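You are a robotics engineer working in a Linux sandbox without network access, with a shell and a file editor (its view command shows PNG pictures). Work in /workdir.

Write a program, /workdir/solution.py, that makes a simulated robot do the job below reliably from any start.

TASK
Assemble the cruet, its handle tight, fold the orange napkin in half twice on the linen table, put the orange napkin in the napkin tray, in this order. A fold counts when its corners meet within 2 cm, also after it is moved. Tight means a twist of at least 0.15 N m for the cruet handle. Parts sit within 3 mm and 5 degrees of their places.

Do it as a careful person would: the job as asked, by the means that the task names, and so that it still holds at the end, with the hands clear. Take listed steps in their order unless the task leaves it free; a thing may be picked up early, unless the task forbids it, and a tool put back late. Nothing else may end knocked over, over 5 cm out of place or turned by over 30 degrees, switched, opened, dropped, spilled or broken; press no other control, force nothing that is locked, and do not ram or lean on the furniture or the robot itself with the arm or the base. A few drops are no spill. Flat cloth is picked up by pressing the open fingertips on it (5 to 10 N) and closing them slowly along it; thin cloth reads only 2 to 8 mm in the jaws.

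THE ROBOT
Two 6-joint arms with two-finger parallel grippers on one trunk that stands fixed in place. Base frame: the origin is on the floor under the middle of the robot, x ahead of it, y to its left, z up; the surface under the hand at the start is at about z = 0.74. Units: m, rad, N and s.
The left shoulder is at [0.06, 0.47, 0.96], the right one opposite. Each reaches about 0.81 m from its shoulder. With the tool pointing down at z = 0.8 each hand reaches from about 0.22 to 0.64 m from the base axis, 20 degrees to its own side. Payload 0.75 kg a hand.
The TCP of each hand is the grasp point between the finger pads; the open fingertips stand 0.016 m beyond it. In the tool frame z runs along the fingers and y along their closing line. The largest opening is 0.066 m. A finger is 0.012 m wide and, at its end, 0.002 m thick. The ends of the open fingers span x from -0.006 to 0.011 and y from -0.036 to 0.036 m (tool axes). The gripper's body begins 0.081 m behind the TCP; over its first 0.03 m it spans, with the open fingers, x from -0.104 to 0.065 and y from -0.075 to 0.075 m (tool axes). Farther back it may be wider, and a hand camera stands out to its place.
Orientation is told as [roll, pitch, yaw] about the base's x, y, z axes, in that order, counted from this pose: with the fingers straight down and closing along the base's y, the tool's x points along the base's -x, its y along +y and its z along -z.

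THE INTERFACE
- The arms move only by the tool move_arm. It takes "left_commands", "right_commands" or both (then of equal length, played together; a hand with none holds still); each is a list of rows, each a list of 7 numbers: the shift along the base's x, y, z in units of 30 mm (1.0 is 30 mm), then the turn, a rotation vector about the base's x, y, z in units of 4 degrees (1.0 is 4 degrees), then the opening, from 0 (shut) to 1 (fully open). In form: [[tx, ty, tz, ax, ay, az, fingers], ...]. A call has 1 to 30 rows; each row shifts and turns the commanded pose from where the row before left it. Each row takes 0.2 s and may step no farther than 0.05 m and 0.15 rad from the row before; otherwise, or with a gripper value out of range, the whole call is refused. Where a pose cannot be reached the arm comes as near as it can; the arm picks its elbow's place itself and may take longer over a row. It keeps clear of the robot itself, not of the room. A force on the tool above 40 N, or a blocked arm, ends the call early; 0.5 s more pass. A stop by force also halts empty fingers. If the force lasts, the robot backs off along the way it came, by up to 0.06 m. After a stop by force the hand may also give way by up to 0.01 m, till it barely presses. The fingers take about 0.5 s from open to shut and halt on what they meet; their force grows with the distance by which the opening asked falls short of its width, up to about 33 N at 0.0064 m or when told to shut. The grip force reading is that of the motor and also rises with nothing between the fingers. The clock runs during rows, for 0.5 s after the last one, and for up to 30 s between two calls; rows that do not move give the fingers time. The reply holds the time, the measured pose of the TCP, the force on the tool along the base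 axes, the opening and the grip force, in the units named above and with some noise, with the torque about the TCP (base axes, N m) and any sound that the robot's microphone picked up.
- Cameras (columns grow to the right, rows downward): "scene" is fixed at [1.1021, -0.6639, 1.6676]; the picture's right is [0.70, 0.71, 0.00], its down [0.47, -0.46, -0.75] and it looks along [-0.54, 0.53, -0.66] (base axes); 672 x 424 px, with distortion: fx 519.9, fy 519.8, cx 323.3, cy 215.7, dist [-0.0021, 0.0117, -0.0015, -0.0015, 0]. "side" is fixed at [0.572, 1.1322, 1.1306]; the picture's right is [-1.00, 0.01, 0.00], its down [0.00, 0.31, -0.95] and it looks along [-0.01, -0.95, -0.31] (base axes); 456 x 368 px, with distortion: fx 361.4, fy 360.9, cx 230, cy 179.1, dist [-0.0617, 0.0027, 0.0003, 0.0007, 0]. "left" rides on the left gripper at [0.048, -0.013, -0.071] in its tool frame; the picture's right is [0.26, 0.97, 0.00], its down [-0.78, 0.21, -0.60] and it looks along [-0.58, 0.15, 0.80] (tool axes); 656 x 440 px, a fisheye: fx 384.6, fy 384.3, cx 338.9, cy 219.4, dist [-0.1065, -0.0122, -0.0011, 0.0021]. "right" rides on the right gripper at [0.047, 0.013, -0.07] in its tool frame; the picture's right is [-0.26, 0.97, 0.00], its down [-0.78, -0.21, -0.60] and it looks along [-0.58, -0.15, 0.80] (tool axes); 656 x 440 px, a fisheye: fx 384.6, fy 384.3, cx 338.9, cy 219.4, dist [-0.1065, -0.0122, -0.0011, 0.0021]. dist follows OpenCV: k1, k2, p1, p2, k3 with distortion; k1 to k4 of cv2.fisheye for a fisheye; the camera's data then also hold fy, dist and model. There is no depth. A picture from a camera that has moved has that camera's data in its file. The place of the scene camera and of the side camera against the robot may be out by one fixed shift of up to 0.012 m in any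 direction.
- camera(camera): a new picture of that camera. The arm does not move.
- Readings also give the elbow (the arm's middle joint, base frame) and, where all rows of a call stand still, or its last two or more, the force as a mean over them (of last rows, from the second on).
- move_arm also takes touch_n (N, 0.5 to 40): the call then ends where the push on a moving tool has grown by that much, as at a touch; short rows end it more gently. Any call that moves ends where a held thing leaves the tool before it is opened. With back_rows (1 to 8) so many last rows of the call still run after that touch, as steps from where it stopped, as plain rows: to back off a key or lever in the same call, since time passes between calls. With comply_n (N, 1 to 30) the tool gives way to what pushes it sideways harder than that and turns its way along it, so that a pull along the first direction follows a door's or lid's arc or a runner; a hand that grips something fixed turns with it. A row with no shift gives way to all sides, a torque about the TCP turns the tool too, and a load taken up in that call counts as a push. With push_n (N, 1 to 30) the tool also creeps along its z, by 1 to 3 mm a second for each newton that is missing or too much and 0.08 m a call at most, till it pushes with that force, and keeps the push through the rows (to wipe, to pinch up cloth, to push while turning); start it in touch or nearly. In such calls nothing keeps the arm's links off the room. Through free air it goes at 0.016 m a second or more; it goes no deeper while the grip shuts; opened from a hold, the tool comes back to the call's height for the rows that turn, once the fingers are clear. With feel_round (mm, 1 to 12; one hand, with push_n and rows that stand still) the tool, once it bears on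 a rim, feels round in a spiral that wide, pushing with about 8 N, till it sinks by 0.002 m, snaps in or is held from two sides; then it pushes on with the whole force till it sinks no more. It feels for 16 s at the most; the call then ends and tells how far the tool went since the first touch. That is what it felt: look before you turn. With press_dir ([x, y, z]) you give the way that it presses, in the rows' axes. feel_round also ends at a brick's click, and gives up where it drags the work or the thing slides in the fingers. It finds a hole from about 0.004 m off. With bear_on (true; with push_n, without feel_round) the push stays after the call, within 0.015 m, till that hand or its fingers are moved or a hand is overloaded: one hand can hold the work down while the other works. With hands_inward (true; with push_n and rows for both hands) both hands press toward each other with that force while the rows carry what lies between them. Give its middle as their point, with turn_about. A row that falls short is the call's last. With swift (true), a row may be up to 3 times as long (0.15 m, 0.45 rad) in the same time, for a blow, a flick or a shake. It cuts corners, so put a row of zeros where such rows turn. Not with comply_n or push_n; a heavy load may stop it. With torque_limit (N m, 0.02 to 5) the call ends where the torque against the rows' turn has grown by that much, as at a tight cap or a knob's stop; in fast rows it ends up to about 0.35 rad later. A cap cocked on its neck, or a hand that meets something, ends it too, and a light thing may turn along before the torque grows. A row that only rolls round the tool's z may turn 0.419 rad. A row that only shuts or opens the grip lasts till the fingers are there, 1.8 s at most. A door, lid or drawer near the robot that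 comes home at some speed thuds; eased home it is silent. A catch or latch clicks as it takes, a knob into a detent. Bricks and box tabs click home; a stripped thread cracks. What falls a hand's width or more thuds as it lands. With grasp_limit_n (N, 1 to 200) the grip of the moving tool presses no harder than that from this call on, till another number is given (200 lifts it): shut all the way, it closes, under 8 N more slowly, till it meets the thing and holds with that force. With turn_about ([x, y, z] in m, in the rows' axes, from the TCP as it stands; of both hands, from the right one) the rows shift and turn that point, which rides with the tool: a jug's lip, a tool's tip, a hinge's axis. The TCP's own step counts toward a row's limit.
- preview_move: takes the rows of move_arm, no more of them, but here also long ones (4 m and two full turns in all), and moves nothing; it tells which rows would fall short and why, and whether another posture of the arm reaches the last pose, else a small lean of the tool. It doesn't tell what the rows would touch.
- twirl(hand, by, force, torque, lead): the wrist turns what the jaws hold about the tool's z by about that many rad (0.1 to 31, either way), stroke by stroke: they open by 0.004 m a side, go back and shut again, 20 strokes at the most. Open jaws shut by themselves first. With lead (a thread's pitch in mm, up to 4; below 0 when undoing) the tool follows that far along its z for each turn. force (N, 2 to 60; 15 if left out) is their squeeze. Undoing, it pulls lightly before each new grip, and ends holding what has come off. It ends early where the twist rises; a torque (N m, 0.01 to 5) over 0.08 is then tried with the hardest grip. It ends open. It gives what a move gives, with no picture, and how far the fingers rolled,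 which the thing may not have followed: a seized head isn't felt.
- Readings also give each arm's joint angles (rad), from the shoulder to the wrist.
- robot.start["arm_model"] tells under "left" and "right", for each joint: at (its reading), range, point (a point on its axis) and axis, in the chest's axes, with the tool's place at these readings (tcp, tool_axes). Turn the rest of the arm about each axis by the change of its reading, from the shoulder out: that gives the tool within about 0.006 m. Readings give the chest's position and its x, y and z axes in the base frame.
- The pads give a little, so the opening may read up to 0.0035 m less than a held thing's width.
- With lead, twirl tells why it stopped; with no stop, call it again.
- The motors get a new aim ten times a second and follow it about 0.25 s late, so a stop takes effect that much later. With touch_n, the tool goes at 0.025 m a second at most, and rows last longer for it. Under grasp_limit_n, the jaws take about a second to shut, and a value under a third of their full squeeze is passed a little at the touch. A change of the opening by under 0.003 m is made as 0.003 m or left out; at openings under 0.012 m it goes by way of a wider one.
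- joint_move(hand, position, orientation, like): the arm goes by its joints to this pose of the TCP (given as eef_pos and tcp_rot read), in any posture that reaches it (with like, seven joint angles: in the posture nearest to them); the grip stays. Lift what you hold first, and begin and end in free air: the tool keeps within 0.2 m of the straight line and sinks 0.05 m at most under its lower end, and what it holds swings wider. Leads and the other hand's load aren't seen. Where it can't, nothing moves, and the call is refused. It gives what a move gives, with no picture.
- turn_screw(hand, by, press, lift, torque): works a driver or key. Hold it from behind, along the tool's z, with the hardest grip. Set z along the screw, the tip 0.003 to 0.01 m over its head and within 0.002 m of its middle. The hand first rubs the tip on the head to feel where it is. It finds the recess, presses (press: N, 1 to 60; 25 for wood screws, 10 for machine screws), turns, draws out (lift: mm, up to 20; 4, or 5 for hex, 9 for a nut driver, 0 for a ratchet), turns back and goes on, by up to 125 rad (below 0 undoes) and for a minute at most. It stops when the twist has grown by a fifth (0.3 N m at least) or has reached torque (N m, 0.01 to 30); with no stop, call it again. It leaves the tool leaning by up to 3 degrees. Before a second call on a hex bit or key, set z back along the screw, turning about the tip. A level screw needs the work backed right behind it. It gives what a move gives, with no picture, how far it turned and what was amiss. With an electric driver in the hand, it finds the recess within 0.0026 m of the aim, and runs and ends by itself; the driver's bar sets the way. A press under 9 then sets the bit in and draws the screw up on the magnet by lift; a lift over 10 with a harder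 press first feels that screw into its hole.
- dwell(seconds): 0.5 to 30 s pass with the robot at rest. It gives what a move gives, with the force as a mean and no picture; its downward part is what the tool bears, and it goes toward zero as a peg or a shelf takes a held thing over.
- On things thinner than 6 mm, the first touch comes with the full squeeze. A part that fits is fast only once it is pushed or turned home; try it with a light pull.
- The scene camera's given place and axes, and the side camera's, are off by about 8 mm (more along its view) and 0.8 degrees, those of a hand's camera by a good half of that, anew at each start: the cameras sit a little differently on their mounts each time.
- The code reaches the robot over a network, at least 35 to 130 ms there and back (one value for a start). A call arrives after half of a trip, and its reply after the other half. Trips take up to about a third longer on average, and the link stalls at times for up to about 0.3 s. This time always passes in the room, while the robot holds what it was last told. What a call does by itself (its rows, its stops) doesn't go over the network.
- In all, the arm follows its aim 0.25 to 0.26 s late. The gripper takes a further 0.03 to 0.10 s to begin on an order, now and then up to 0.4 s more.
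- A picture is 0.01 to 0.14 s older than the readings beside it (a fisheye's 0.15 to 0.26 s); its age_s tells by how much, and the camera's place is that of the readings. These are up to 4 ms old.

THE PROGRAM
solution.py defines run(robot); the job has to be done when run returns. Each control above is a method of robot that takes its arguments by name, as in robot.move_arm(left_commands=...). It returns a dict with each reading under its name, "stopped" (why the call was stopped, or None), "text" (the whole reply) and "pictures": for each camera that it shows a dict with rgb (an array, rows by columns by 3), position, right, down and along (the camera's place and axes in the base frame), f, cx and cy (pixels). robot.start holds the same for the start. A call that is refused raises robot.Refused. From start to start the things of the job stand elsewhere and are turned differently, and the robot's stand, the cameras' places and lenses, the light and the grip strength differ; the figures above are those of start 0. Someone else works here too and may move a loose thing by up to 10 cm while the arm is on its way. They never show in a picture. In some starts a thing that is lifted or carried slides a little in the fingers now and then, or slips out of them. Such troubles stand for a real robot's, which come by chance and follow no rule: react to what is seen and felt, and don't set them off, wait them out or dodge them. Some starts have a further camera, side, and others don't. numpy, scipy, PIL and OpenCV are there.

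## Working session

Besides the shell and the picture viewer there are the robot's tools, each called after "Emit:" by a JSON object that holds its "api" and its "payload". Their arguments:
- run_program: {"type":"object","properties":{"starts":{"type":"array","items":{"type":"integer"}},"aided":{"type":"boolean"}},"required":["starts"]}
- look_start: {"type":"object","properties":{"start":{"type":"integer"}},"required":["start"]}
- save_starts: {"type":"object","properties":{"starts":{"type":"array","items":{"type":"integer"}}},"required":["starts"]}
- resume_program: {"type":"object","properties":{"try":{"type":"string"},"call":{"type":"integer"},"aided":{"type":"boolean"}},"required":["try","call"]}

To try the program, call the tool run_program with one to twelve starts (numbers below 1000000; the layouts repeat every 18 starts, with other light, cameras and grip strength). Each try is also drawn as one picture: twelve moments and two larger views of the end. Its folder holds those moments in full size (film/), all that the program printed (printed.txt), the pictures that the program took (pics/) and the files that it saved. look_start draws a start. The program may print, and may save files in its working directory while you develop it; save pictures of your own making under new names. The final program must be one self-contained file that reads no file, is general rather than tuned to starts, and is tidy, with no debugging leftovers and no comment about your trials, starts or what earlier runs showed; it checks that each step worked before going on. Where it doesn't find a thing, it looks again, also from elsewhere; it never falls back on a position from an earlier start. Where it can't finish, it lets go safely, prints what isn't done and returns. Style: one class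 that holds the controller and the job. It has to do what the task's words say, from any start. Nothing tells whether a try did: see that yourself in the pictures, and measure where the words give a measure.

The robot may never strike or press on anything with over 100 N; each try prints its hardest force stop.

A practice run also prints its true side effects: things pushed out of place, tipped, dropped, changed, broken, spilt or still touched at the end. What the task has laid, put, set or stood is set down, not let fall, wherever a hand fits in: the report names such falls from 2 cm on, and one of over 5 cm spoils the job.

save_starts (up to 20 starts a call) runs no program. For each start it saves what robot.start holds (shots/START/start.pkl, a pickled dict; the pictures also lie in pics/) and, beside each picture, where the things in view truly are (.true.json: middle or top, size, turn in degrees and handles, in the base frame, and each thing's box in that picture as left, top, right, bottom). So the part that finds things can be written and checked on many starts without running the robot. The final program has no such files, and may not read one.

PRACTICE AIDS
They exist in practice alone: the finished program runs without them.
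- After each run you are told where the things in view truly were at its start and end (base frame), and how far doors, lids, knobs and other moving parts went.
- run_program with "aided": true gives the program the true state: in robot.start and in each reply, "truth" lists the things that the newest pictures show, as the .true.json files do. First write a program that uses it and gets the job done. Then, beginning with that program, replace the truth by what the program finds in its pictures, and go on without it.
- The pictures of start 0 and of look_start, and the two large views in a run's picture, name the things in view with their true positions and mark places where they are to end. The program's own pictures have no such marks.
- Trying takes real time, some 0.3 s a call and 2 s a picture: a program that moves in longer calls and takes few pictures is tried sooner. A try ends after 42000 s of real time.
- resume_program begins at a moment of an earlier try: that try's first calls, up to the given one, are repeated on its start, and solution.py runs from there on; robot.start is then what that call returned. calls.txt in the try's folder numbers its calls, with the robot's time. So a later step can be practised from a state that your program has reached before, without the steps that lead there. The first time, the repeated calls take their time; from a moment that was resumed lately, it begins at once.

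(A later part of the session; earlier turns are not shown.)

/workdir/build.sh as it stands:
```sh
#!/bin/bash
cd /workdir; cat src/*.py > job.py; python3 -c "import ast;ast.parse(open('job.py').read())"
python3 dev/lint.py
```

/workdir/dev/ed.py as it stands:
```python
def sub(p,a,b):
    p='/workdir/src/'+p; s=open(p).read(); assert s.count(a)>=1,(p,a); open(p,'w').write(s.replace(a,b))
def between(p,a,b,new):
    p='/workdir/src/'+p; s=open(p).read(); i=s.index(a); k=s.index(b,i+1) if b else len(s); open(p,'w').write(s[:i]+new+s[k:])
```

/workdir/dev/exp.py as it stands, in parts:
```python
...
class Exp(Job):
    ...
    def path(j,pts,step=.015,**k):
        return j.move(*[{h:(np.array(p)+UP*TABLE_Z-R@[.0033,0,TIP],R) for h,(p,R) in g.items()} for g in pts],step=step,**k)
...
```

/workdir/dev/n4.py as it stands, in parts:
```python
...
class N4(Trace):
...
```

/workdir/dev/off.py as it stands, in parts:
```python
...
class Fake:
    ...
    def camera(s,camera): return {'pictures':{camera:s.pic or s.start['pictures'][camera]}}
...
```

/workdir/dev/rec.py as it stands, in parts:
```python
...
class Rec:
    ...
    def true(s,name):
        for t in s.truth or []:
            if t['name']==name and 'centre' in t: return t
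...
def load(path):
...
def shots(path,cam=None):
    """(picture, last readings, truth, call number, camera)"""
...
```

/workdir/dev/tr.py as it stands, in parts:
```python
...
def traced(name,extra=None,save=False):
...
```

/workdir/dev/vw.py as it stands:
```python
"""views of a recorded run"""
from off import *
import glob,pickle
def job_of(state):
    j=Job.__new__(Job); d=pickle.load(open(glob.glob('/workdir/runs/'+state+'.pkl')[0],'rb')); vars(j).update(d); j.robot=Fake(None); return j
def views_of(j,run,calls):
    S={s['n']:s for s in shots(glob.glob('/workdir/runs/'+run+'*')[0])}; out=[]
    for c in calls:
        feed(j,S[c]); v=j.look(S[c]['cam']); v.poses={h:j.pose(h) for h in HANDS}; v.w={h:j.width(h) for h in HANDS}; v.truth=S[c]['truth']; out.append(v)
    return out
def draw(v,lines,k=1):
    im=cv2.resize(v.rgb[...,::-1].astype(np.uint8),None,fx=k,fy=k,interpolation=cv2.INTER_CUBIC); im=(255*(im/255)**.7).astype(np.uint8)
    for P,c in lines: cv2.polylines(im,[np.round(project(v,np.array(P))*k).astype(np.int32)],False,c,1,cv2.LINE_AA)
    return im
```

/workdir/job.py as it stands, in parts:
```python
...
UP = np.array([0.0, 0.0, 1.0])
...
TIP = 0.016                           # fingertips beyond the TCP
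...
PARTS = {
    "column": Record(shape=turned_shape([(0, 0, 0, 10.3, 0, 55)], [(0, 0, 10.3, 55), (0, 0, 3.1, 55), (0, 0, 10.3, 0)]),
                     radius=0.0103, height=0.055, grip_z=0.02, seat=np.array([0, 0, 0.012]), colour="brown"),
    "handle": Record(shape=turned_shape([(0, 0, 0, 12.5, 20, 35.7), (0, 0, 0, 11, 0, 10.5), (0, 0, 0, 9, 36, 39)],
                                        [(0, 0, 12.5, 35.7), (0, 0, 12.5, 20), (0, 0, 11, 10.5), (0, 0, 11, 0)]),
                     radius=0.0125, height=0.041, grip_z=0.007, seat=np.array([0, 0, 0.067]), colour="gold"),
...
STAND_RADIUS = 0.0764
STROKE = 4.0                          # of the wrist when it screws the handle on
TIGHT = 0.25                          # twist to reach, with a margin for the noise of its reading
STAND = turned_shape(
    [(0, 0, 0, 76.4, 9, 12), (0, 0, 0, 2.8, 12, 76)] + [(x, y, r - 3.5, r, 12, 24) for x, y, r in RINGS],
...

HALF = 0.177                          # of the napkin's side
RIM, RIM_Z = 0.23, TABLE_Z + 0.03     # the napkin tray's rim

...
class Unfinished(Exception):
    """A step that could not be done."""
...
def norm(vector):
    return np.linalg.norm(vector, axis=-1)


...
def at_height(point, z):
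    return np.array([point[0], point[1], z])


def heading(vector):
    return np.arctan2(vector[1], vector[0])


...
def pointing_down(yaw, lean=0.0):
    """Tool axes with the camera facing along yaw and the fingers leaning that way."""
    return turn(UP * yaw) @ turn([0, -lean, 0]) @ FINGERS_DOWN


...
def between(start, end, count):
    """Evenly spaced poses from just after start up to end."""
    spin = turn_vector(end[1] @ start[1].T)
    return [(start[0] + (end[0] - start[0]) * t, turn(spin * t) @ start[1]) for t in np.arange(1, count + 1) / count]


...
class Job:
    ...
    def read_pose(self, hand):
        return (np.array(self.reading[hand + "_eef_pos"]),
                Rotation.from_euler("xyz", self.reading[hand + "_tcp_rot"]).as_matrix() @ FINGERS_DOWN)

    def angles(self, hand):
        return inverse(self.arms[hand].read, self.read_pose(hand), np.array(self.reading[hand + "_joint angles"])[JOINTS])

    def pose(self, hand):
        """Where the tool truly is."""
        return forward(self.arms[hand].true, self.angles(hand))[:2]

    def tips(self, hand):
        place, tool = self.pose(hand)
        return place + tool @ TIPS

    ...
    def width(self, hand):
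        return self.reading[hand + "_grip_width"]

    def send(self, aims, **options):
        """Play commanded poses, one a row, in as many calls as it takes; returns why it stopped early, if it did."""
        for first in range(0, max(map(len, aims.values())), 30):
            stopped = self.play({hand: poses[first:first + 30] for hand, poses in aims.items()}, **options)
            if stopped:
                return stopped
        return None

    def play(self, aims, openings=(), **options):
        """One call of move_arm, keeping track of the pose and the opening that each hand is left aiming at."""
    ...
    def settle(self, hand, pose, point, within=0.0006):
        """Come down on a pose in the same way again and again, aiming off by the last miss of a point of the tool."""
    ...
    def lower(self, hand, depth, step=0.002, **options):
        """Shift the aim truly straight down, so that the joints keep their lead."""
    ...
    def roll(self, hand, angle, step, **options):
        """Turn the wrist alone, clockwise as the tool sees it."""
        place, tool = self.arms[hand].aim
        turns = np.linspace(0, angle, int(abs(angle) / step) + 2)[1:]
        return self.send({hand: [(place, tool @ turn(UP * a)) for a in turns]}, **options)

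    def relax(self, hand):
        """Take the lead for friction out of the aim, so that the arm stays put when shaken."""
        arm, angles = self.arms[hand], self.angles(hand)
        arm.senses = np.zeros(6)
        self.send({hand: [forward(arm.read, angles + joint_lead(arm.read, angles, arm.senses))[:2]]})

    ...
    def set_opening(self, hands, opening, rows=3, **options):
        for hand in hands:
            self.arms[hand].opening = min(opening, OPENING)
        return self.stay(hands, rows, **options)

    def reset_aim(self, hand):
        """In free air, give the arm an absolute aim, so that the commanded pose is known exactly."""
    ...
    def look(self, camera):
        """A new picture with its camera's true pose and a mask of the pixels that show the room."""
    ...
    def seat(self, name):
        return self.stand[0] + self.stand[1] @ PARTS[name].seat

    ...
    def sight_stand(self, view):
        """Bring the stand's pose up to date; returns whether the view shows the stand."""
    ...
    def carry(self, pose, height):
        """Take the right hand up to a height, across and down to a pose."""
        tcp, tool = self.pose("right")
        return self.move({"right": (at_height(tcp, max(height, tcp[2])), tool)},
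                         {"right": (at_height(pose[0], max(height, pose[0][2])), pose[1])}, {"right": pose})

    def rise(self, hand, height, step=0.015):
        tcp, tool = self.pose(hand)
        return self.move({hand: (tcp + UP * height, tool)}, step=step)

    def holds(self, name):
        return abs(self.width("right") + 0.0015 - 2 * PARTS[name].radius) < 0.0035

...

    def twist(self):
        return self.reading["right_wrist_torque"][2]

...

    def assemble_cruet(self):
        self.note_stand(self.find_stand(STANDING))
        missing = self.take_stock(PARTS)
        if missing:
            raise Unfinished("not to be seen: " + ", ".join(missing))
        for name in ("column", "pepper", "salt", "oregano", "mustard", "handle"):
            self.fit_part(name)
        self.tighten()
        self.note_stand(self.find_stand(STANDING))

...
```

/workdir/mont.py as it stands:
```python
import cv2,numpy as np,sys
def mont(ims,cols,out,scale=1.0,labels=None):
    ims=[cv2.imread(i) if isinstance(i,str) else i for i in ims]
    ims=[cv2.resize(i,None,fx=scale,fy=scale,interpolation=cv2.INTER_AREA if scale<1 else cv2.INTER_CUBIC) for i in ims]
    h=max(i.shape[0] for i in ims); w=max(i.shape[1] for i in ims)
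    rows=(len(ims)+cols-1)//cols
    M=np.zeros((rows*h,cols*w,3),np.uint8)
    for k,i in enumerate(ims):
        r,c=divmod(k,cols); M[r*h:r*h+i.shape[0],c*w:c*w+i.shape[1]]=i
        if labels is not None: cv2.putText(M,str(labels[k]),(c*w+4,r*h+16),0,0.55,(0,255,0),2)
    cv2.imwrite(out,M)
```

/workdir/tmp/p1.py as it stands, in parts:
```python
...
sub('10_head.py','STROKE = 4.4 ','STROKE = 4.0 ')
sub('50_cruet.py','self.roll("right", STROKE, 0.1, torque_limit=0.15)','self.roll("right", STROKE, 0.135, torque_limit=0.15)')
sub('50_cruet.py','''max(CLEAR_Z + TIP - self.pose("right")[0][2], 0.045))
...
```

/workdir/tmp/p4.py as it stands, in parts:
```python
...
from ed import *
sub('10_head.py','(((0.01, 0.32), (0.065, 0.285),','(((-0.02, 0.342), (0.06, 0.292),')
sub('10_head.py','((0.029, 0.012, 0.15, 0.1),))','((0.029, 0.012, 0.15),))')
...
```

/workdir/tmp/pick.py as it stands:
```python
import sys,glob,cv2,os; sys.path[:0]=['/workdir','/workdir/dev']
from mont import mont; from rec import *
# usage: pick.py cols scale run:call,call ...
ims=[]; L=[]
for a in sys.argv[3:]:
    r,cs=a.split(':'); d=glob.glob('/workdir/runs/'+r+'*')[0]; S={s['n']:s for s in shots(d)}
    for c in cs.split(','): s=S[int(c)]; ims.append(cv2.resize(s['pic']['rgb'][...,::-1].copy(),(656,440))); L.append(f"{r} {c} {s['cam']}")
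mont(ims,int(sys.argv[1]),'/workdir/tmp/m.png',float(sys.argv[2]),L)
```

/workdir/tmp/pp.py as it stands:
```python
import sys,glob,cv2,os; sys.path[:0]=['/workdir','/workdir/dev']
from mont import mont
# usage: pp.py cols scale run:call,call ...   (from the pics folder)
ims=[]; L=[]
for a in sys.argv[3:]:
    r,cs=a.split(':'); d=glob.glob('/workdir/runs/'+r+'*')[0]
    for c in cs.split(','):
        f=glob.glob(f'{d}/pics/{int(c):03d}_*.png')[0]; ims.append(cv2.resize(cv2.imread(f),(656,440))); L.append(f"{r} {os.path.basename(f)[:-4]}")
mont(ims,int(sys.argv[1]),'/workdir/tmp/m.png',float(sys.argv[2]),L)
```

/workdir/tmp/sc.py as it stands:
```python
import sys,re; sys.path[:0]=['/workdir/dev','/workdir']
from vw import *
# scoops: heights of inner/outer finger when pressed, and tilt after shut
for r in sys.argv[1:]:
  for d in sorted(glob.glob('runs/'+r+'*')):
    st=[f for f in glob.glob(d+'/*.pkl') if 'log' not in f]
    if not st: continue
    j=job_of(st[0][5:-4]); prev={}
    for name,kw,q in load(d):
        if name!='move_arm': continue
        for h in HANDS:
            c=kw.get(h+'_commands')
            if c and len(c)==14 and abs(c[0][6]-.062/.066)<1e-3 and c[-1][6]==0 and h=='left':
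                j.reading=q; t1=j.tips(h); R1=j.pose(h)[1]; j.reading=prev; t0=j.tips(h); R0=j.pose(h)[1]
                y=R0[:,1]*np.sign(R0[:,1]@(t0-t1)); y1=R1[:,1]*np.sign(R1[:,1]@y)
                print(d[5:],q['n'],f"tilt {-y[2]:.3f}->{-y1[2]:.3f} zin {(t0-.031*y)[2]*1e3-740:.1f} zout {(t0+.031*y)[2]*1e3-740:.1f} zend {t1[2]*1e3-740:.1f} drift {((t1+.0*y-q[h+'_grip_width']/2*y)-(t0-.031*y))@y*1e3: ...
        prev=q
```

```bash
cd /workdir && cat > tmp/t4.py <<'E'
import sys,re; sys.path[:0]=['/workdir/dev','/workdir']
from vw import *
d=glob.glob('runs/'+sys.argv[1]+'*')[0]; lo,hi=map(int,sys.argv[2:4])
for name,kw,q in load(d):
    if name=='camera' and lo<=q['n']<=hi and q.get('truth'):
        T={x['name']:x for x in q['truth']}
        if 'cruet handle' in T and 'cruet stand' in T: print(q['n'],'T',T['cruet handle']['centre'],T['cruet handle']['yaw'],T['cruet stand']['centre'],T['cruet stand']['yaw'],T.get('cruet tray',{}).get('yaw'))
    if name=='move_arm' and 'right_commands' in kw and lo<=q['n']<=hi:
        c=np.array(kw['right_commands']); print(q['n'],len(c),np.round(c[:,:3].sum(0)*30,1),round(c[:,5].sum()*4,1),np.round(np.array(q['right_eef_pos'])*1e3,1),'j6',q['right_joint angles'][6],'F',q['right_wrist_force'],'T',q['right_wrist_torque'][2],'g',q['right_grasp_force'],round(q['right_grip_width']*1e3,1),'S' if q['stopped'] else '')
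E
python3 tmp/t4.py 154_start26 228 296 | cut -c1-140
```

```text
228 4 [ 0.0  0.0  0.0] 0.0 [ 487.8 -326.4  839.0] j6 -1.981 F [2.7, -1.0, 3.9] T -0.1 g 23.7 23.1 
229 3 [-0.0 -0.0 -3.0] -0.0 [ 488.1 -326.4  838.8] j6 -1.979 F [2.7, -0.2, 8.6] T -0.07 g 24.3 23.1 
230 30 [ 0.0  0.0  0.0] -228.5 [ 488.6 -325.7  836.4] j6 2.005 F [5.7, 1.9, 7.7] T 0.2 g 24.4 22.8 
231 1 [ 4.8 -0.5  8.3] 0.1 [ 488.6 -325.5  836.3] j6 2.011 F [3.7, 0.4, 1.4] T 0.19 g 24.3 22.8 
232 4 [ 0.0  0.0  0.0] 0.0 [ 489.3 -325.5  835.6] j6 2.011 F [8.6, 2.2, -1.6] T 0.01 g 0.0 36.6 
233 28 [ 0.0  0.0  0.0] 229.3 [ 487.1 -326.7  836.6] j6 -1.986 F [-1.0, -0.5, -1.1] T -0.19 g 0.0 36.6 
234 T [0.489, -0.322, 0.832] 111.0 [0.489, -0.322, 0.783] -90.0 -90.0
235 4 [ 1.3 -1.5 -1.9] -0.8 [ 488.5 -326.3  838.2] j6 -1.988 F [-8.2, -1.6, 2.1] T 0.09 g 0.1 36.6 
236 6 [-6.8  2.2 -4.9] 0.5 [ 487.1 -326.1  836.8] j6 -1.981 F [3.1, 0.6, 3.9] T -0.1 g 0.1 36.6 
237 6 [ 0.9  0.1  1.3] 0.0 [ 488.6 -326.3  837.9] j6 -1.986 F [2.2, -0.2, 3.9] T -0.07 g 0.1 36.6 
238 4 [ 0.0  0.0  0.0] 0.0 [ 488.7 -326.1  837.7] j6 -1.986 F [-0.4, -0.8, 4.3] T -0.09 g 23.9 23.1 
239 3 [-0.0 -0.0 -3.0] -0.0 [ 488.8 -326.2  837.6] j6 -1.986 F [3.5, 0.7, 6.6] T -0.09 g 24.2 23.1 
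240 30 [ 0.0  0.0  0.0] -228.5 [ 487.8 -324.8  833.7] j6 1.243 F [2.1, 0.6, -0.2] T -0.29 g 24.4 22.2 S
241 2 [-0.6  2.7 -0.1] 0.4 [ 487.8 -324.8  833.7] j6 1.241 F [2.1, 0.0, -0.7] T -0.21 g 24.1 22.2 
242 2 [ 0.0  0.0  0.0] -2.0 [ 487.8 -324.7  833.7] j6 1.248 F [0.4, -0.3, -0.9] T 0.29 g 23.5 22.2 
243 2 [-0.0 -0.0 -1.5] -0.0 [ 487.9 -324.7  833.6] j6 1.251 F [3.7, 0.3, 2.6] T 0.2 g 24.1 22.2 
244 2 [ 0.0  0.0  0.0] -2.0 [ 488.1 -324.6  833.2] j6 1.285 F [5.8, 1.1, 2.3] T 0.29 g 24.2 21.9 
245 2 [-0.0 -0.0 -1.5] -0.0 [ 488.2 -324.6  833.2] j6 1.286 F [5.3, 0.7, 4.4] T 0.27 g 23.8 21.9 
246 2 [ 0.0  0.0  0.0] -2.0 [ 488.5 -324.4  832.9] j6 1.318 F [5.9, -0.1, 5.4] T 0.26 g 24.0 21.9 
247 2 [-0.0 -0.0 -1.5] -0.0 [ 488.7 -324.3  832.9] j6 1.321 F [-3.7, -1.4, 4.3] T 0.21 g 24.2 21.9 
248 2 [ 0.0  0.0  0.0] -2.0 [ 488.5 -324.0  832.9] j6 1.358 F [-2.8, -2.5, 3.7] T 0.31 g 23.9 21.9 
249 2 [-0.0 -0.0 -1.5] -0.0 [ 488.6 -323.9  832.9] j6 1.36 F [-3.8, -1.8, 5.5] T 0.21 g 23.6 21.9 
250 2 [ 0.0  0.0  0.0] -2.0 [ 488.9 -323.7  832.9] j6 1.389 F [1.9, -0.9, 5.4] T 0.36 g 24.1 21.9 
251 2 [-0.0 -0.0 -1.5] -0.0 [ 489.1 -323.7  832.9] j6 1.391 F [-0.1, -1.2, 6.2] T 0.24 g 24.1 21.6 
252 2 [ 0.0  0.0  0.0] -2.0 [ 489.3 -323.5  832.6] j6 1.424 F [0.7, -0.5, 6.9] T 0.35 g 23.3 21.6 
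253 2 [-0.0 -0.0 -1.5] -0.0 [ 489.5 -323.4  832.4] j6 1.428 F [3.1, -1.3, 11.1] T 0.23 g 24.5 21.6 
254 2 [ 0.0  0.0  0.0] -2.0 [ 489.6 -323.2  832.3] j6 1.457 F [-2.9, -1.5, 5.4] T 0.36 g 24.1 21.6 
255 2 [-0.0 -0.0 -1.5] -0.0 [ 489.7 -323.1  832.2] j6 1.459 F [-2.4, -1.3, 7.2] T 0.22 g 23.9 21.6 
256 1 [  7.1   0.7  20.8] 1.4 [ 488.8 -323.8  832.3] j6 1.461 F [3.2, 1.1, -8.8] T -0.22 g 23.9 21.6 
257 4 [ 0.0  0.0  0.0] 0.0 [ 489.5 -323.4  835.3] j6 1.457 F [-1.2, 0.1, -6.3] T -0.1 g 0.1 36.6 
258 24 [ 0.0  0.0  0.0] 197.6 [ 493.7 -323.7  846.0] j6 -1.993 F [-8.2, -2.8, 1.1] T -0.19 g 0.0 36.6 
259 T [0.489, -0.321, 0.831] -58.0 [0.489, -0.321, 0.783] -93.0 -90.0
260 4 [-2.0 -3.2 10.1] -0.6 [ 492.9 -325.1  850.6] j6 -1.993 F [10.4, 1.8, -1.3] T 0.1 g 0.1 36.6 
261 6 [ -3.8   1.3 -12.9] 0.6 [ 492.4 -324.7  848.2] j6 -1.997 F [2.6, 0.4, 4.1] T -0.09 g 0.1 36.6 
262 6 [-2.5 -0.9 -7.5] -0.1 [ 491.2 -325.6  840.1] j6 -1.998 F [1.8, 1.2, 3.7] T -0.06 g 0.0 36.6 
263 6 [-0.9 -0.1 -0.7] -0.0 [ 489.0 -326.2  840.0] j6 -1.997 F [2.2, 0.6, 2.8] T -0.08 g 0.1 36.6 
264 4 [ 0.0  0.0  0.0] 0.0 [ 489.1 -325.9  839.7] j6 -1.997 F [-0.7, -1.2, 5.1] T -0.06 g 23.4 24.9 
265 3 [-0.0 -0.1 -3.0] -0.0 [ 489.1 -325.9  839.7] j6 -1.997 F [-1.3, -1.6, 8.1] T -0.04 g 23.6 24.9 
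266 30 [ 0.0  0.0  0.0] -228.5 [ 488.7 -325.6  836.5] j6 -1.717 F [0.4, 0.7, -0.6] T -0.32 g 23.4 22.5 S
267 2 [-0.5  2.5 -0.1] 0.4 [ 488.8 -325.7  836.3] j6 -1.724 F [9.8, 2.3, 2.7] T -0.26 g 24.2 22.5 
268 2 [ 0.0  0.0  0.0] -2.0 [ 488.8 -325.7  836.3] j6 -1.719 F [4.8, 0.5, 0.5] T 0.37 g 23.8 22.5 
269 2 [-0.0 -0.0 -1.5] -0.0 [ 488.9 -325.6  836.3] j6 -1.717 F [5.9, 0.5, 2.6] T 0.28 g 24.1 22.5 
270 2 [ 0.0  0.0  0.0] -2.0 [ 489.2 -325.4  836.1] j6 -1.686 F [5.4, 0.4, 3.3] T 0.37 g 24.1 22.5 
271 2 [-0.0 -0.0 -1.5] -0.0 [ 489.1 -325.4  836.1] j6 -1.681 F [7.3, 1.3, 5.0] T 0.3 g 23.8 22.5 
272 2 [ 0.0  0.0  0.0] -2.0 [ 489.1 -325.1  836.1] j6 -1.649 F [-3.7, -2.8, 2.0] T 0.38 g 24.2 22.5 
273 2 [-0.0 -0.0 -1.5] -0.0 [ 489.1 -325.1  836.1] j6 -1.648 F [-2.6, -1.7, 2.8] T 0.28 g 24.3 22.5 
274 2 [ 0.0  0.0  0.0] -2.0 [ 490.0 -324.5  835.9] j6 -1.613 F [1.3, -0.8, 3.5] T 0.34 g 23.8 22.5 
275 2 [-0.0 -0.0 -1.5] -0.0 [ 490.1 -324.5  835.8] j6 -1.607 F [-0.8, -1.2, 5.6] T 0.29 g 23.7 22.5 
276 2 [ 0.0  0.0  0.0] -2.0 [ 490.5 -323.7  835.7] j6 -1.58 F [2.4, -1.0, 6.4] T 0.39 g 24.1 22.5 
277 2 [-0.0 -0.0 -1.5] -0.0 [ 490.6 -323.7  835.6] j6 -1.576 F [3.4, -0.4, 7.5] T 0.26 g 23.8 22.5 
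278 2 [ 0.0  0.0  0.0] -2.0 [ 490.6 -323.7  835.4] j6 -1.539 F [-1.9, -2.6, 4.3] T 0.34 g 23.6 22.5 
279 2 [-0.0 -0.0 -1.5] -0.0 [ 490.7 -323.6  835.4] j6 -1.536 F [-2.5, -1.8, 6.0] T 0.27 g 23.8 22.5 
280 2 [ 0.0  0.0  0.0] -2.0 [ 490.6 -323.7  835.0] j6 -1.504 F [-3.8, -1.8, 6.4] T 0.29 g 24.3 22.5 
281 2 [-0.0 -0.0 -1.5] -0.0 [ 490.7 -323.7  835.0] j6 -1.501 F [1.1, -1.1, 6.6] T 0.26 g 23.9 22.5 
282 1 [  7.1   0.9  20.9] 1.4 [ 490.6 -323.6  834.7] j6 -1.499 F [3.4, 1.1, -7.7] T -0.34 g 24.1 22.5 
283 4 [ 0.0  0.0  0.0] 0.0 [ 491.3 -323.3  838.3] j6 -1.511 F [1.1, 1.5, -4.3] T -0.13 g 0.0 37.2 
284 4 [ 0.0  0.0  0.0] 27.9 [ 491.3 -321.3  839.6] j6 -2.002 F [-2.9, -0.2, -4.0] T -0.1 g 0.0 37.2 
285 T [0.491, -0.319, 0.831] -62.0 [0.491, -0.319, 0.783] -96.0 -90.0
286 4 [-1.5 -1.6  7.4] 0.2 [ 493.8 -321.8  849.8] j6 -2.011 F [11.1, 4.0, -2.6] T 0.0 g 0.0 37.2 
287 6 [ -4.2   2.6 -13.0] 0.8 [ 492.4 -322.6  848.2] j6 -2.019 F [2.7, 0.3, 3.1] T -0.05 g 0.0 37.2 
288 6 [-1.6 -1.1 -7.6] -0.1 [ 491.3 -323.9  838.7] j6 -2.021 F [2.6, 0.1, 4.0] T -0.1 g 0.1 37.2 
289 6 [-0.4 -0.1 -0.2] -0.0 [ 490.8 -324.2  839.0] j6 -2.018 F [1.1, 0.5, 3.5] T -0.06 g 0.1 37.2 
290 4 [ 0.0  0.0  0.0] 0.0 [ 490.1 -323.9  838.1] j6 -2.021 F [2.7, 0.7, 2.7] T -0.19 g 24.1 23.1 
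291 3 [-0.0 -0.1 -3.0] -0.0 [ 490.2 -323.9  838.0] j6 -2.021 F [0.1, -0.1, 6.2] T -0.2 g 24.5 23.1 
292 30 [ 0.0  0.0  0.0] -228.5 [ 487.3 -323.5  833.5] j6 -0.77 F [4.0, 1.9, -0.5] T -0.3 g 23.9 21.9 S
293 2 [-0.5  2.5 -0.2] 0.4 [ 487.5 -323.6  833.3] j6 -0.775 F [8.3, 2.1, 3.0] T -0.33 g 24.3 21.9 
294 2 [ 0.0  0.0  0.0] -2.0 [ 487.6 -323.6  833.3] j6 -0.764 F [4.8, 0.1, 1.2] T 0.3 g 23.6 21.9 
295 2 [-0.0 -0.0 -1.5] -0.0 [ 487.7 -323.5  833.3] j6 -0.763 F [5.0, -0.6, 2.4] T 0.22 g 23.9 21.9 
296 2 [ 0.0  0.0  0.0] -2.0 [ 488.0 -323.6  832.8] j6 -0.731 F [7.7, 0.8, 3.0] T 0.27 g 24.3 21.9 
```

```bash
cd /workdir && sed -n 1,80p dev/tr.py | cut -c1-220; sed -n '/def send/,/^$/p;/def reset_aim/,/^$/p;/def note/,/^$/p' src/30_control.py
```

```text
"""Exp with a trace of the job's steps (out.txt) and of true movements of things"""
from exp import *
import job,traceback,time
FULL=dict(column='cruet column',handle='cruet handle',mustard='mustard pot',oregano='oregano pot',pepper='pepper pot',salt='salt pot',stand='cruet stand')
def mm(v): return '('+' '.join(f'{x*1000:.1f}' for x in v)+')'
def short(x):
    if isinstance(x,(bool,np.bool_,str,int)) or x is None: return str(x)[:70]
    if isinstance(x,(float,np.floating)): return f'{x:.3f}'
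    if isinstance(x,np.ndarray) and x.shape==(3,): return mm(x)
    if isinstance(x,Record) and hasattr(x,'support'): return f'fit{mm(x.place)} s{x.support:.2f} n{x.count} c{getattr(x,"colour",0):.2f}'
    return ''
class Trace(Exp):
    last={}; depth=0
    def rel(s,n):
        a,b=s.robot.true(FULL[n]),s.robot.true(FULL['stand'])
        if not(a and b): return ''
        f=lambda t:at_height(t['centre'],t['foot_top_z'][0])
        return f"true{mm(f(a)-f(b)-turn(UP*np.radians(b['yaw']+90))@PARTS[n].seat)} tilt{a['tilt']}"
    def watch(s):
        for t in s.robot.truth or []:
            if 'centre' in t:
                c=np.array(t['centre']); o=s.last.get(t['name'])
                if o is None or norm(c-o[0])>.012 or abs(t.get('tilt',0)-o[1])>4:
                    if o is not None and (t['name'] not in s.busy or abs(t.get('tilt',0)-o[1])>4): print(f'  !! [{s.robot.n}]',t['name'],mm(o[0]),'->',mm(c),t.get('yaw'),'tilt',t.get('tilt'))
                    s.last[t['name']]=c,t.get('tilt',0)
    busy=()
    def play(s,*a,**k):
        r=super().play(*a,**k)
        extra=[x for x in s.reading['text'].split('\n') if not x.startswith(('left_','right_','chest','t:','left joints allow','right joints allow','stop'))]
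        if r or extra: print(f'  ** [{s.robot.n}]',(r or '')[:110],*extra)
        s.watch(); return r
    def look(s,c):
        v=super().look(c); s.watch(); return v
    def search_part(s,*a):
        s.lastfit=super().search_part(*a); return s.lastfit
def traced(name,extra=None,save=False):
    def f(s,*a,**k):
        n0=s.robot.n
        if save: s.save(f'{name}{n0}')
        if name=='insert': s.busy=(FULL[a[0]],)
        r=getattr(super(Trace,s),name)(*a,**k)
        if name=='sits': s.busy=()
        print(f'[{n0}-{s.robot.n}]',name,*filter(None,map(short,a)),'->',short(r),extra(s,*a) if extra else ''); return r
    setattr(Trace,name,f)
traced('pick',lambda s,n:f'w{s.width("right")} {short(s.lastfit)}'); traced('insert',lambda s,n:mm(s.held_pose()[0]-s.seat(n))); traced('put_back'); traced('wiggle'); traced('take_stock')
traced('sight_held',lambda s,v,n:f'held{mm(s.held[0])} pitch{np.degrees(s.held[1][0,2]):.1f} seen{mm(s.held_pose()[0]-s.seat(n))} {s.rel(n)}')
traced('sits',lambda s,n:f'seen{mm(s.places[n]-s.seat(n))} {s.rel(n)}')
traced('is_down'); traced('twist'); traced('tighten',lambda s:(s.look('right') and 0,s.rel('handle'),[(t['centre'],t['yaw']) for t in map(s.robot.true,('cruet handle','cruet stand')) if t]),save=True)
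traced('fit_part',save=True)
    def send(self, aims, **options):
        """Play commanded poses, one a row, in as many calls as it takes; returns why it stopped early, if it did."""
        for first in range(0, max(map(len, aims.values())), 30):
            stopped = self.play({hand: poses[first:first + 30] for hand, poses in aims.items()}, **options)
            if stopped:
                return stopped
        return None

    def reset_aim(self, hand):
        """In free air, give the arm an absolute aim, so that the commanded pose is known exactly."""
        place, tool = self.read_pose(hand)
        place = place + 0.01 * UP
        try:
            self.reading = self.robot.joint_move(hand=hand, position=place.tolist(),
                                                 orientation=list(self.reading[hand + "_tcp_rot"]),
                                                 like=list(self.reading[hand + "_joint angles"]))
        except self.robot.Refused:
            return
        self.arms[hand].aim = place, tool

    def note_marks(self, view, marks):
        """Keep the pixels at which a view shows landmarks."""
        if marks:
            self.marks.update(marks)
            self.sightings.append((view, list(marks), project(view, list(marks.values()))))
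```

```bash
cd /workdir && cat > solution.py <<'E'
import sys; sys.path[:0]=['/workdir/dev']
from n4 import *
def run(robot):
    j=N4(robot,'154_start26/tighten183'); j.reading=robot.start; H='right'; handle=PARTS['handle']
    j.arms[H].aim=j.read_pose(H); j.arms[H].opening=.037; j.reset_aim(H)
    tw=lambda:j.reading['right_wrist_torque'][2]
    def T():
        j.robot.camera(camera='right'); a,b=j.robot.true('cruet handle'),j.robot.true('cruet stand'); return f"rel {(a['yaw']-b['yaw'])%360:.0f} st {b['yaw']:.0f}"
    def grip(dz=.003):
        j.sight_stand(j.look(H)); pose=j.seat('handle')+UP*(handle.grip_z+TIP+dz),pointing_down(heading(-j.pose(H)[1][:,0]))
        j.carry(pose,pose[0][2]); j.settle(H,pose,np.zeros(3)); j.set_opening([H],0,rows=4)
    def steps(n,a,st,cam=False):
        out=[]
        for _ in range(n):
            j.roll(H,a,st); out.append(f'{j.angles(H)[5]*100:.0f}:{tw()*100:.0f}'+(' '+T() if cam else ''))
        print(a,st,*out,sep=' | ')
    steps(8,.035,.02); steps(3,.3,.135); j.roll(H,-2-j.angles(H)[5],.145); print('idle',tw())
    grip(); j.lower(H,.003); j.roll(H,2.2,.135); print(tw(),T())
    steps(4,.035,.02); steps(14,.07,.02,True)
    print('still',[ (j.send({H:[j.arms[H].aim]}),tw())[1] for _ in range(5)])
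    j.relax(H); j.set_opening([H],.037,rows=4); print(T())
    r=j.robot.twirl(hand=H,by=1.,force=60,torque=.2,lead=1); print(r['text'][:50],[x for x in r['text'].split('\n') if not x.startswith(('left_','right_','chest'))]); print(T())
E

```

```text
(no output)
```

Emit:
{"api": "resume_program", "payload": {"try": "154_start26", "call": 233, "aided": true}}

```text
start 26: the program ran to its end; ended at 484 s after 67 calls; force stops 0; side effects: none; picture: runs/155_start26/film.png
truly, at the start (base frame, m): salt pot middle [0.355, -0.272, 0.775], turned -90.0 degrees; pepper pot middle [0.355, -0.342, 0.775], turned -90.0 degrees; oregano pot middle [0.433, -0.45, 0.775], turned -90.0 degrees; mustard pot middle [0.352, -0.418, 0.775], turned -90.0 degrees; cruet column middle [0.5, -0.45, 0.771], turned -90.0 degrees; cruet handle middle [0.55, -0.42, 0.764], turned -90.0 degrees; orange napkin middle [0.472, -0.046, 0.741], its own corners [[0.296, 0.134, 0.741], [0.296, -0.222, 0.741], [0.647, -0.221, 0.741], [0.647, 0.125, 0.741]], 97% lying open; linen table top [0.545, -0.02, 0.74], turned -90.0 degrees; napkin tray top [0.445, 0.32, 0.745], turned -90.0 degrees; cruet stand middle [0.489, -0.324, 0.783], turned -90.0 degrees; cruet tray middle [0.445, -0.36, 0.746], turned -90.0 degrees; napkin tray middle [0.445, 0.32, 0.755], turned -90.0 degrees
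truly, at the end (base frame, m): salt pot middle [0.502, -0.366, 0.787], turned -169.0 degrees; pepper pot middle [0.531, -0.306, 0.787], turned -136.0 degrees; oregano pot middle [0.471, -0.277, 0.787], turned -130.0 degrees; mustard pot middle [0.442, -0.337, 0.787], turned -90.0 degrees; cruet column middle [0.486, -0.322, 0.783], turned -123.0 degrees; cruet handle middle [0.487, -0.322, 0.831], turned -81.0 degrees; orange napkin middle [0.472, -0.046, 0.741], its own corners [[0.296, 0.134, 0.741], [0.296, -0.222, 0.741], [0.647, -0.221, 0.741], [0.647, 0.125, 0.741]], 97% lying open; linen table top [0.545, -0.02, 0.74], turned -90.0 degrees; napkin tray top [0.445, 0.32, 0.745], turned -90.0 degrees; cruet stand middle [0.487, -0.322, 0.783], turned -116.0 degrees; cruet tray middle [0.445, -0.359, 0.746], turned -90.0 degrees; napkin tray middle [0.445, 0.32, 0.755], turned -90.0 degrees
```

```bash
cd /workdir && cut -c1-900 runs/155_start26/out.txt
```

```text
0.035 | 0.02 | -196:24 | -192:17 | -189:17 | -186:21 | -182:15 | -179:19 | -175:19 | -172:22
0.3 | 0.135 | -142:7 | -112:19 | -81:8
idle -0.11
0.21 rel 76 st -90
0.035 | 0.02 | 23:18 | 27:20 | 30:18 | 33:24
0.07 | 0.02 | 41:20 rel 64 st -90 | 48:21 rel 60 st -90 | 55:22 rel 56 st -90 | 62:19 rel 52 st -90 | 68:22 rel 48 st -90 | 75:23 rel 44 st -90 | 82:22 rel 40 st -90 | 89:28 rel 40 st -91 | 96:29 rel 39 st -91 | 103:32 rel 37 st -91 | 110:40 rel 36 st -91 | 117:35 rel 35 st -92 | 124:33 rel 35 st -92 | 131:34 rel 35 st -92
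still [0.25, 0.24, 0.21, 0.21, 0.17]
rel 35 st -92
t: 484.3
left_eef_pos: [0.2868, 0.1564, 0.9908]
le ['t: 484.3', 'fingers rolled: 0.524', 'strokes: 2', 'stopped: the twist at the wrist rose to the torque asked for']
rel 35 st -116
```

```bash
cd /workdir && cat > solution.py <<'E'
import sys; sys.path[:0]=['/workdir/dev']
from n4 import *
def run(robot):
    j=N4(robot,'154_start26/tighten183'); j.reading=robot.start; H='right'; handle=PARTS['handle']
    j.arms[H].aim=j.read_pose(H); j.arms[H].opening=.037; j.reset_aim(H)
    tw=lambda:j.reading['right_wrist_torque'][2]
    def T():
        j.robot.camera(camera='right'); a,b=j.robot.true('cruet handle'),j.robot.true('cruet stand'); return f"rel {(a['yaw']-b['yaw'])%360:.0f} st {b['yaw']:.0f}"
    def grip(dz=.003):
        j.sight_stand(j.look(H)); pose=j.seat('handle')+UP*(handle.grip_z+TIP+dz),pointing_down(heading(-j.pose(H)[1][:,0]))
        j.carry(pose,pose[0][2]); j.settle(H,pose,np.zeros(3)); j.set_opening([H],0,rows=4)
    def S(): return f"z{(j.tips(H)[2]-j.seat('handle')[2])*1e3:.1f} w{j.width(H)*1e3:.1f} F{j.reading['right_wrist_force'][2]:.0f}"
    def steps(n,a,st):
        out=[S()]
        for _ in range(n):
            j.roll(H,a,st); out.append(f'{tw()*100:.0f}')
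        print(*out,S(),T())
    grip(); j.lower(H,.003); j.roll(H,2.7,.135); print(tw(),T())
    for dz in (-.003,.001,.007,.012,.017,.022):
        j.relax(H); j.set_opening([H],.037,rows=4); j.roll(H,-.5-j.angles(H)[5],.145)
        grip(dz); j.lower(H,.004); print('dz',dz,end=' '); steps(10,.04,.02)
    j.relax(H); j.set_opening([H],.037,rows=4); print(T())
E

```

```text
(no output)
```

Emit:
{"api": "resume_program", "payload": {"try": "154_start26", "call": 233, "aided": true}}

```text
start 26: the program ran to its end; ended at 592 s after 146 calls; force stops 0; side effects: none; picture: runs/156_start26/film.png
truly, at the start (base frame, m): salt pot middle [0.355, -0.272, 0.775], turned -90.0 degrees; pepper pot middle [0.355, -0.342, 0.775], turned -90.0 degrees; oregano pot middle [0.433, -0.45, 0.775], turned -90.0 degrees; mustard pot middle [0.352, -0.418, 0.775], turned -90.0 degrees; cruet column middle [0.5, -0.45, 0.771], turned -90.0 degrees; cruet handle middle [0.55, -0.42, 0.764], turned -90.0 degrees; orange napkin middle [0.472, -0.046, 0.741], its own corners [[0.296, 0.134, 0.741], [0.296, -0.222, 0.741], [0.647, -0.221, 0.741], [0.647, 0.125, 0.741]], 97% lying open; linen table top [0.545, -0.02, 0.74], turned -90.0 degrees; napkin tray top [0.445, 0.32, 0.745], turned -90.0 degrees; cruet stand middle [0.489, -0.324, 0.783], turned -90.0 degrees; cruet tray middle [0.445, -0.36, 0.746], turned -90.0 degrees; napkin tray middle [0.445, 0.32, 0.755], turned -90.0 degrees
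truly, at the end (base frame, m): salt pot middle [0.518, -0.355, 0.787], turned -148.0 degrees; pepper pot middle [0.523, -0.289, 0.787], turned -115.0 degrees; oregano pot middle [0.458, -0.284, 0.787], turned -109.0 degrees; mustard pot middle [0.452, -0.351, 0.787], turned -69.0 degrees; cruet column middle [0.487, -0.32, 0.783], turned -102.0 degrees; cruet handle middle [0.488, -0.32, 0.831], turned -62.0 degrees; orange napkin middle [0.472, -0.046, 0.741], its own corners [[0.296, 0.134, 0.741], [0.296, -0.222, 0.741], [0.647, -0.221, 0.741], [0.647, 0.125, 0.741]], 97% lying open; linen table top [0.545, -0.02, 0.74], turned -90.0 degrees; napkin tray top [0.445, 0.32, 0.745], turned -90.0 degrees; cruet stand middle [0.488, -0.32, 0.783], turned -94.0 degrees; cruet tray middle [0.446, -0.359, 0.746], turned -90.0 degrees; napkin tray middle [0.445, 0.32, 0.755], turned -90.0 degrees
```

```bash
cd /workdir && cut -c1-300 $(ls -d runs/15[6-9]* | tail -1)/out.txt
```

```text
0.16 rel 47 st -90
dz -0.003 z4.2 w21.6 F8 19 16 21 26 21 28 30 31 29 29 z2.3 w21.3 F7 rel 37 st -91
dz 0.001 z6.9 w22.2 F8 35 32 30 17 17 23 25 31 38 35 z3.8 w21.6 F3 rel 36 st -92
dz 0.007 z13.5 w24.9 F9 36 39 41 33 30 29 26 31 36 40 z12.4 w24.9 F7 rel 34 st -93
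dz 0.012 z19.2 w24.6 F9 27 34 34 39 34 34 30 34 30 32 z18.3 w24.6 F5 rel 33 st -93
dz 0.017 z22.4 w24.6 F9 29 28 32 33 37 40 34 33 29 29 z21.3 w24.6 F4 rel 33 st -94
dz 0.022 z28.3 w23.7 F9 27 27 30 35 39 34 31 37 31 29 z27.5 w24.0 F5 rel 31 st -94
rel 32 st -94
```

```bash
cd /workdir && python3 - <<'E'
s=open('solution.py').read()
s=s[:s.index("    grip(); j.lower(H,.003); j.roll(H,2.7")]+'''    j.play=lambda *a,**k:Exp.play(j,*a,**k)
    for L in (.02,.04,.06,.09):
        print('air',L,bool(j.roll(H,.5,.05,torque_limit=L)),end='; ')
    j.roll(H,-2-j.angles(H)[5],.145); j.reset_aim(H)
    grip(); j.lower(H,.003)
    for L in (.03,.06,.09):
        print('run',L,bool(j.roll(H,.5,.05,torque_limit=L)),end='; ')
    j.roll(H,.7-j.angles(H)[5],.135); print(tw(),T())
    for dz,st,L in ((.002,.03,.15),(.002,.03,.2),(.012,.03,.2),(.012,.03,.25),(.012,.12,.25),(.012,.12,.3),(.012,.3,.35)):
        j.set_opening([H],.037,rows=4); j.roll(H,-.5-j.angles(H)[5],.145); j.reset_aim(H)
        grip(dz); j.lower(H,.006); a=j.angles(H)[5]; s=S(); print(dz,st,L,s,bool(j.roll(H,.5,st,torque_limit=L)),round(j.angles(H)[5]-a,2),tw(),S(),T())
    j.set_opening([H],.037,rows=4); print(T())
'''
open('solution.py','w').write(s)
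E
```

```text
(no output)
```

Emit:
{"api": "resume_program", "payload": {"try": "154_start26", "call": 233, "aided": true}}

```text
start 26: the program ran to its end; ended at 600 s after 114 calls; force stops 0; side effects: none; picture: runs/157_start26/film.png
truly, at the start (base frame, m): salt pot middle [0.355, -0.272, 0.775], turned -90.0 degrees; pepper pot middle [0.355, -0.342, 0.775], turned -90.0 degrees; oregano pot middle [0.433, -0.45, 0.775], turned -90.0 degrees; mustard pot middle [0.352, -0.418, 0.775], turned -90.0 degrees; cruet column middle [0.5, -0.45, 0.771], turned -90.0 degrees; cruet handle middle [0.55, -0.42, 0.764], turned -90.0 degrees; orange napkin middle [0.472, -0.046, 0.741], its own corners [[0.296, 0.134, 0.741], [0.296, -0.222, 0.741], [0.647, -0.221, 0.741], [0.647, 0.125, 0.741]], 97% lying open; linen table top [0.545, -0.02, 0.74], turned -90.0 degrees; napkin tray top [0.445, 0.32, 0.745], turned -90.0 degrees; cruet stand middle [0.489, -0.324, 0.783], turned -90.0 degrees; cruet tray middle [0.445, -0.36, 0.746], turned -90.0 degrees; napkin tray middle [0.445, 0.32, 0.755], turned -90.0 degrees
truly, at the end (base frame, m): salt pot middle [0.519, -0.353, 0.787], turned -145.0 degrees; pepper pot middle [0.521, -0.287, 0.787], turned -112.0 degrees; oregano pot middle [0.455, -0.285, 0.787], turned -106.0 degrees; mustard pot middle [0.452, -0.352, 0.787], turned -66.0 degrees; cruet column middle [0.486, -0.32, 0.783], turned -100.0 degrees; cruet handle middle [0.487, -0.32, 0.831], turned -58.0 degrees; orange napkin middle [0.472, -0.046, 0.741], its own corners [[0.296, 0.134, 0.741], [0.296, -0.222, 0.741], [0.647, -0.221, 0.741], [0.647, 0.125, 0.741]], 97% lying open; linen table top [0.545, -0.02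, 0.74], turned -90.0 degrees; napkin tray top [0.445, 0.32, 0.745], turned -90.0 degrees; cruet stand middle [0.487, -0.32, 0.783], turned -92.0 degrees; cruet tray middle [0.446, -0.358, 0.746], turned -90.0 degrees; napkin tray middle [0.445, 0.32, 0.755], turned -90.0 degrees
```

```bash
cd /workdir && cut -c1-300 $(ls -d runs/15[6-9]* | tail -1)/out.txt
```

```text
air 0.02 False; air 0.04 False; air 0.06 False; air 0.09 False; run 0.03 False; run 0.06 False; run 0.09 False; 0.18 rel 50 st -90
0.002 0.03 0.15 z9.1 w22.8 F12 False 0.48 0.32 z5.4 w21.9 F5 rel 37 st -90
0.002 0.03 0.2 z8.2 w22.8 F13 False 0.48 0.27 z3.4 w21.6 F5 rel 36 st -91
0.012 0.03 0.2 z18.5 w24.6 F11 True 0.41 -0.26 z16.8 w24.6 F3 rel 34 st -91
0.012 0.03 0.25 z19.3 w24.6 F12 False 0.48 0.39 z16.9 w24.6 F8 rel 34 st -91
0.012 0.12 0.25 z18.5 w24.6 F11 False 0.48 0.39 z16.9 w24.6 F7 rel 34 st -92
0.012 0.12 0.3 z18.0 w24.6 F12 False 0.49 0.38 z16.2 w24.6 F8 rel 34 st -92
0.012 0.3 0.35 z18.3 w24.6 F14 False 0.27 0.39 z16.9 w24.6 F9 rel 34 st -92
rel 34 st -92
```

```bash
cd /workdir && python3 - <<'E'
import sys; sys.path[:0]=['dev']
from ed import *
between('50_cruet.py','    def twist(self):','    def assemble_cruet(self):','''    def turn_handle(self, home, stroke, torque):
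        """Grip the handle and turn it, bearing on it to keep the stand still; returns whether it took that twist."""
        self.roll("right", -stroke.angle / 2 - self.angles("right")[5], 0.145)
        self.sight_stand(self.look("right"))
        back = at_height(home - self.seat("handle"), 0)
        place = self.seat("handle") + back * min(0.15, 0.002 / max(norm(back), 0.001))
        pose = place + UP * (stroke.grip_z + TIP), pointing_down(heading(-self.pose("right")[1][:, 0]))
        self.carry(pose, pose[0][2])
        self.settle("right", pose, np.zeros(3))
        self.set_opening(["right"], 0, rows=4)
        self.lower("right", stroke.push)
        stopped = self.holds("handle") and self.roll("right", stroke.angle, stroke.step, torque_limit=torque)
        if stopped:
            self.roll("right", 0.07, 0.03)    # the wrist swings back after a stop
        else:
            self.relax("right")
        self.set_opening(["right"], 2 * PARTS["handle"].radius + 0.012, rows=4)
        if stopped:
            self.reset_aim("right")
        return "torque" in (stopped or "")

    def tighten(self):
        home = self.seat("handle")
        tight = (any(self.turn_handle(home, RUN_DOWN, 0.08) for _ in range(10))
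                 and any(self.turn_handle(home, NIP_UP, TIGHT + margin) for margin in (0.07, 0.03, 0.005)))
        self.rise("right", 0.05)
        if not tight:
            raise Unfinished("the handle does not get tight")

''')
sub('10_head.py','''STROKE = 4.0                          # of the wrist when it screws the handle on
TIGHT = 0.25                          # twist to reach, with a margin for the noise of its reading
''','')
sub('10_head.py','''
HALF = 0.177 ''','''
# Strokes that screw the handle on; for the last one the pads, which hold best, lie on its knob.
RUN_DOWN = Record(angle=4.0, step=0.135, grip_z=0.01, push=0.003)
NIP_UP = Record(angle=0.6, step=0.03, grip_z=0.022, push=0.007)
TIGHT = 0.15

HALF = 0.177 ''')
sub('../dev/tr.py',"traced('twist');","traced('turn_handle',lambda s,*a:f'w{s.width(\"right\")}');")
E
grep -n "def between" -A8 dev/ed.py | head -12; ./build.sh; grep -n "def assemble_cruet" job.py
for s in 20 28 24 25; do sed -n '/fold1/,/SAVED pair/p' runs/154_start$s/out.txt | grep -v "SAVED\|found\|unmoved\|!!" | cut -c1-130; done
```

```text
3:def between(p,a,b,new):
4-    p='/workdir/src/'+p; s=open(p).read(); i=s.index(a); k=s.index(b,i+1) if b else len(s); open(p,'w').write(s[:i]+new+s[k:])
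1210:    def assemble_cruet(self):
[316] ## fold1 0-3[-7,-7] 1-2[2,-3] z [1,1,1,1] gap 10 top 8
[330] fit 1.09 moved [-3,4] 25 true
[338] shut w[32,396] l 
[342] fit 1.10 moved [-5,0] -75 true 0[5,-6] 3[1,-4]
[348] margin 24 moved 4 tip [23,23,6] 0[18,-10,26] 3[1,0,1]
[350] shut w[24,16] r 0[5,6,-39]
[306] ## fold1 0-3[-1,-3] 1-2[5,0] z [2,2,1,1] gap 5 top 10
[320] fit 1.11 moved [2,3] 50 true
[329] shut w[19,399] l 
[333] fit 1.11 moved [-10,-15] 75 true 0[0,15] 3[2,-5]
[336] margin 24 moved 0 tip [21,23,7] 0[11,-2,26] 3[3,-6,1]
[338] shut w[19,17] r 0[-10,5,-28]
[312] ## fold1 0-3[-9,-4] 1-2[3,-2] z [1,1,1,1] gap 10 top 9
[326] fit 1.11 moved [-1,5] 0 true
[333] shut w[25,404] l 
[337] fit 1.12 moved [-14,1] -50 true 0[2,2] 3[2,7]
[342] margin 21 moved 6 tip [23,25,8] 0[16,-2,29] 3[17,1,26]
[344] shut w[25,19] r 0[-9,-1,-30] 3[-7,-1,-26]
[302] ## fold1 0-3[-7,-2] 1-2[0,0] z [1,2,1,1] gap 7 top 5
[316] fit 1.13 moved [0,0] 50 true
[324] shut w[34,405] l 
[328] fit 1.14 moved [-5,-7] -25 true 0[1,1] 3[2,5]
[331] margin 29 moved 0 tip [22,22,7] 0[13,-6,28] 3[15,-4,25]
[333] shut w[33,21] r 0[-4,-1,-35] 3[0,0,-29]
```

```bash
cd /workdir && rm -f tmp/m.png; python3 tmp/sc.py 154 | cut -c1-200; python3 tmp/pp.py 4 0.62 154_start20:342,348 154_start28:333,336 154_start24:337,342 154_start25:328,331
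```

```text
154_start20 338 tilt -0.011->0.023 zin 2.6 zout 3.3 zend 2.6 drift -0.3 Fz 8.0 6.0 w 3.2 g 3.4
154_start24 333 tilt -0.015->0.025 zin 2.4 zout 3.3 zend 2.1 drift -0.6 Fz 6.7 5.1 w 2.5 g 31.7
154_start25 324 tilt -0.014->0.019 zin 2.4 zout 3.2 zend 2.7 drift 0.3 Fz 9.5 6.1 w 3.4 g 32.7
154_start28 329 tilt -0.017->0.021 zin 0.1 zout 1.1 zend 0.4 drift -0.1 Fz 7.3 7.0 w 1.9 g 30.3Traceback (most recent call last):
  File "/workdir/tmp/pp.py", line 8, in <module>
    f=glob.glob(f'{d}/pics/{int(c):03d}_*.png')[0]; ims.append(cv2.resize(cv2.imread(f),(656,440))); L.append(f"{r} {os.path.basename(f)[:-4]}")
      ~~~~~~~~~~~~~~~~~~~~~~~~~~~~~~~~~~~~~~~~~^^^
IndexError: list index out of range
```

View /workdir/tmp/m.png

```text
The path /workdir/tmp/m.png does not exist. Please provide a valid path.
```

```bash
cd /workdir && rm -f tmp/m.png; cat tmp/ls.py; python3 - <<'E'
import sys,glob; sys.path[:0]=['/workdir','/workdir/dev']
from rec import *
for s,lo,hi in ((20,330,352),(28,320,340),(24,326,346),(25,316,335)):
    print(s,[(x['n'],x['cam'][0]) for x in shots(f'runs/154_start{s}') if lo<=x['n']<=hi])
E
```

```text
import sys,glob,cv2; sys.path[:0]=['/workdir/dev']
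from rec import *; from mont import mont
# ls.py cols scale cam lo hi run.. : all pictures of a camera between two calls
ims=[];L=[]
for r in sys.argv[6:]:
    for s in shots(glob.glob('/workdir/runs/'+r+'*')[0]):
        if s['cam'][0] in sys.argv[3] and int(sys.argv[4])<=s['n']<=int(sys.argv[5]): ims.append(cv2.resize(s['pic']['rgb'][...,::-1].copy(),(656,440))); L.append(f"{r} {s['n']} {s['cam'][0]}")
mont(ims,int(sys.argv[1]),'/workdir/tmp/m.png',float(sys.argv[2]),L)
20 [(330, 'l'), (332, 's'), (333, 'l'), (339, 's'), (342, 'r'), (345, 'r'), (347, 'r'), (351, 's')]
28 [(320, 'l'), (322, 's'), (323, 'l'), (330, 's'), (333, 'r'), (336, 'r'), (339, 's')]
24 [(326, 'l'), (328, 's'), (329, 'l'), (334, 's'), (337, 'r'), (340, 'r'), (342, 'r'), (345, 's')]
25 [(316, 'l'), (318, 's'), (319, 'l'), (325, 's'), (328, 'r'), (331, 'r'), (334, 's')]
```

```bash
cd /workdir && rm -f tmp/m.png; python3 tmp/pick.py 4 0.68 154_start20:342 154_start28:333 154_start24:337 154_start25:328 154_start20:345 154_start28:336 154_start24:340 154_start25:331
```

```text
(no output)
```

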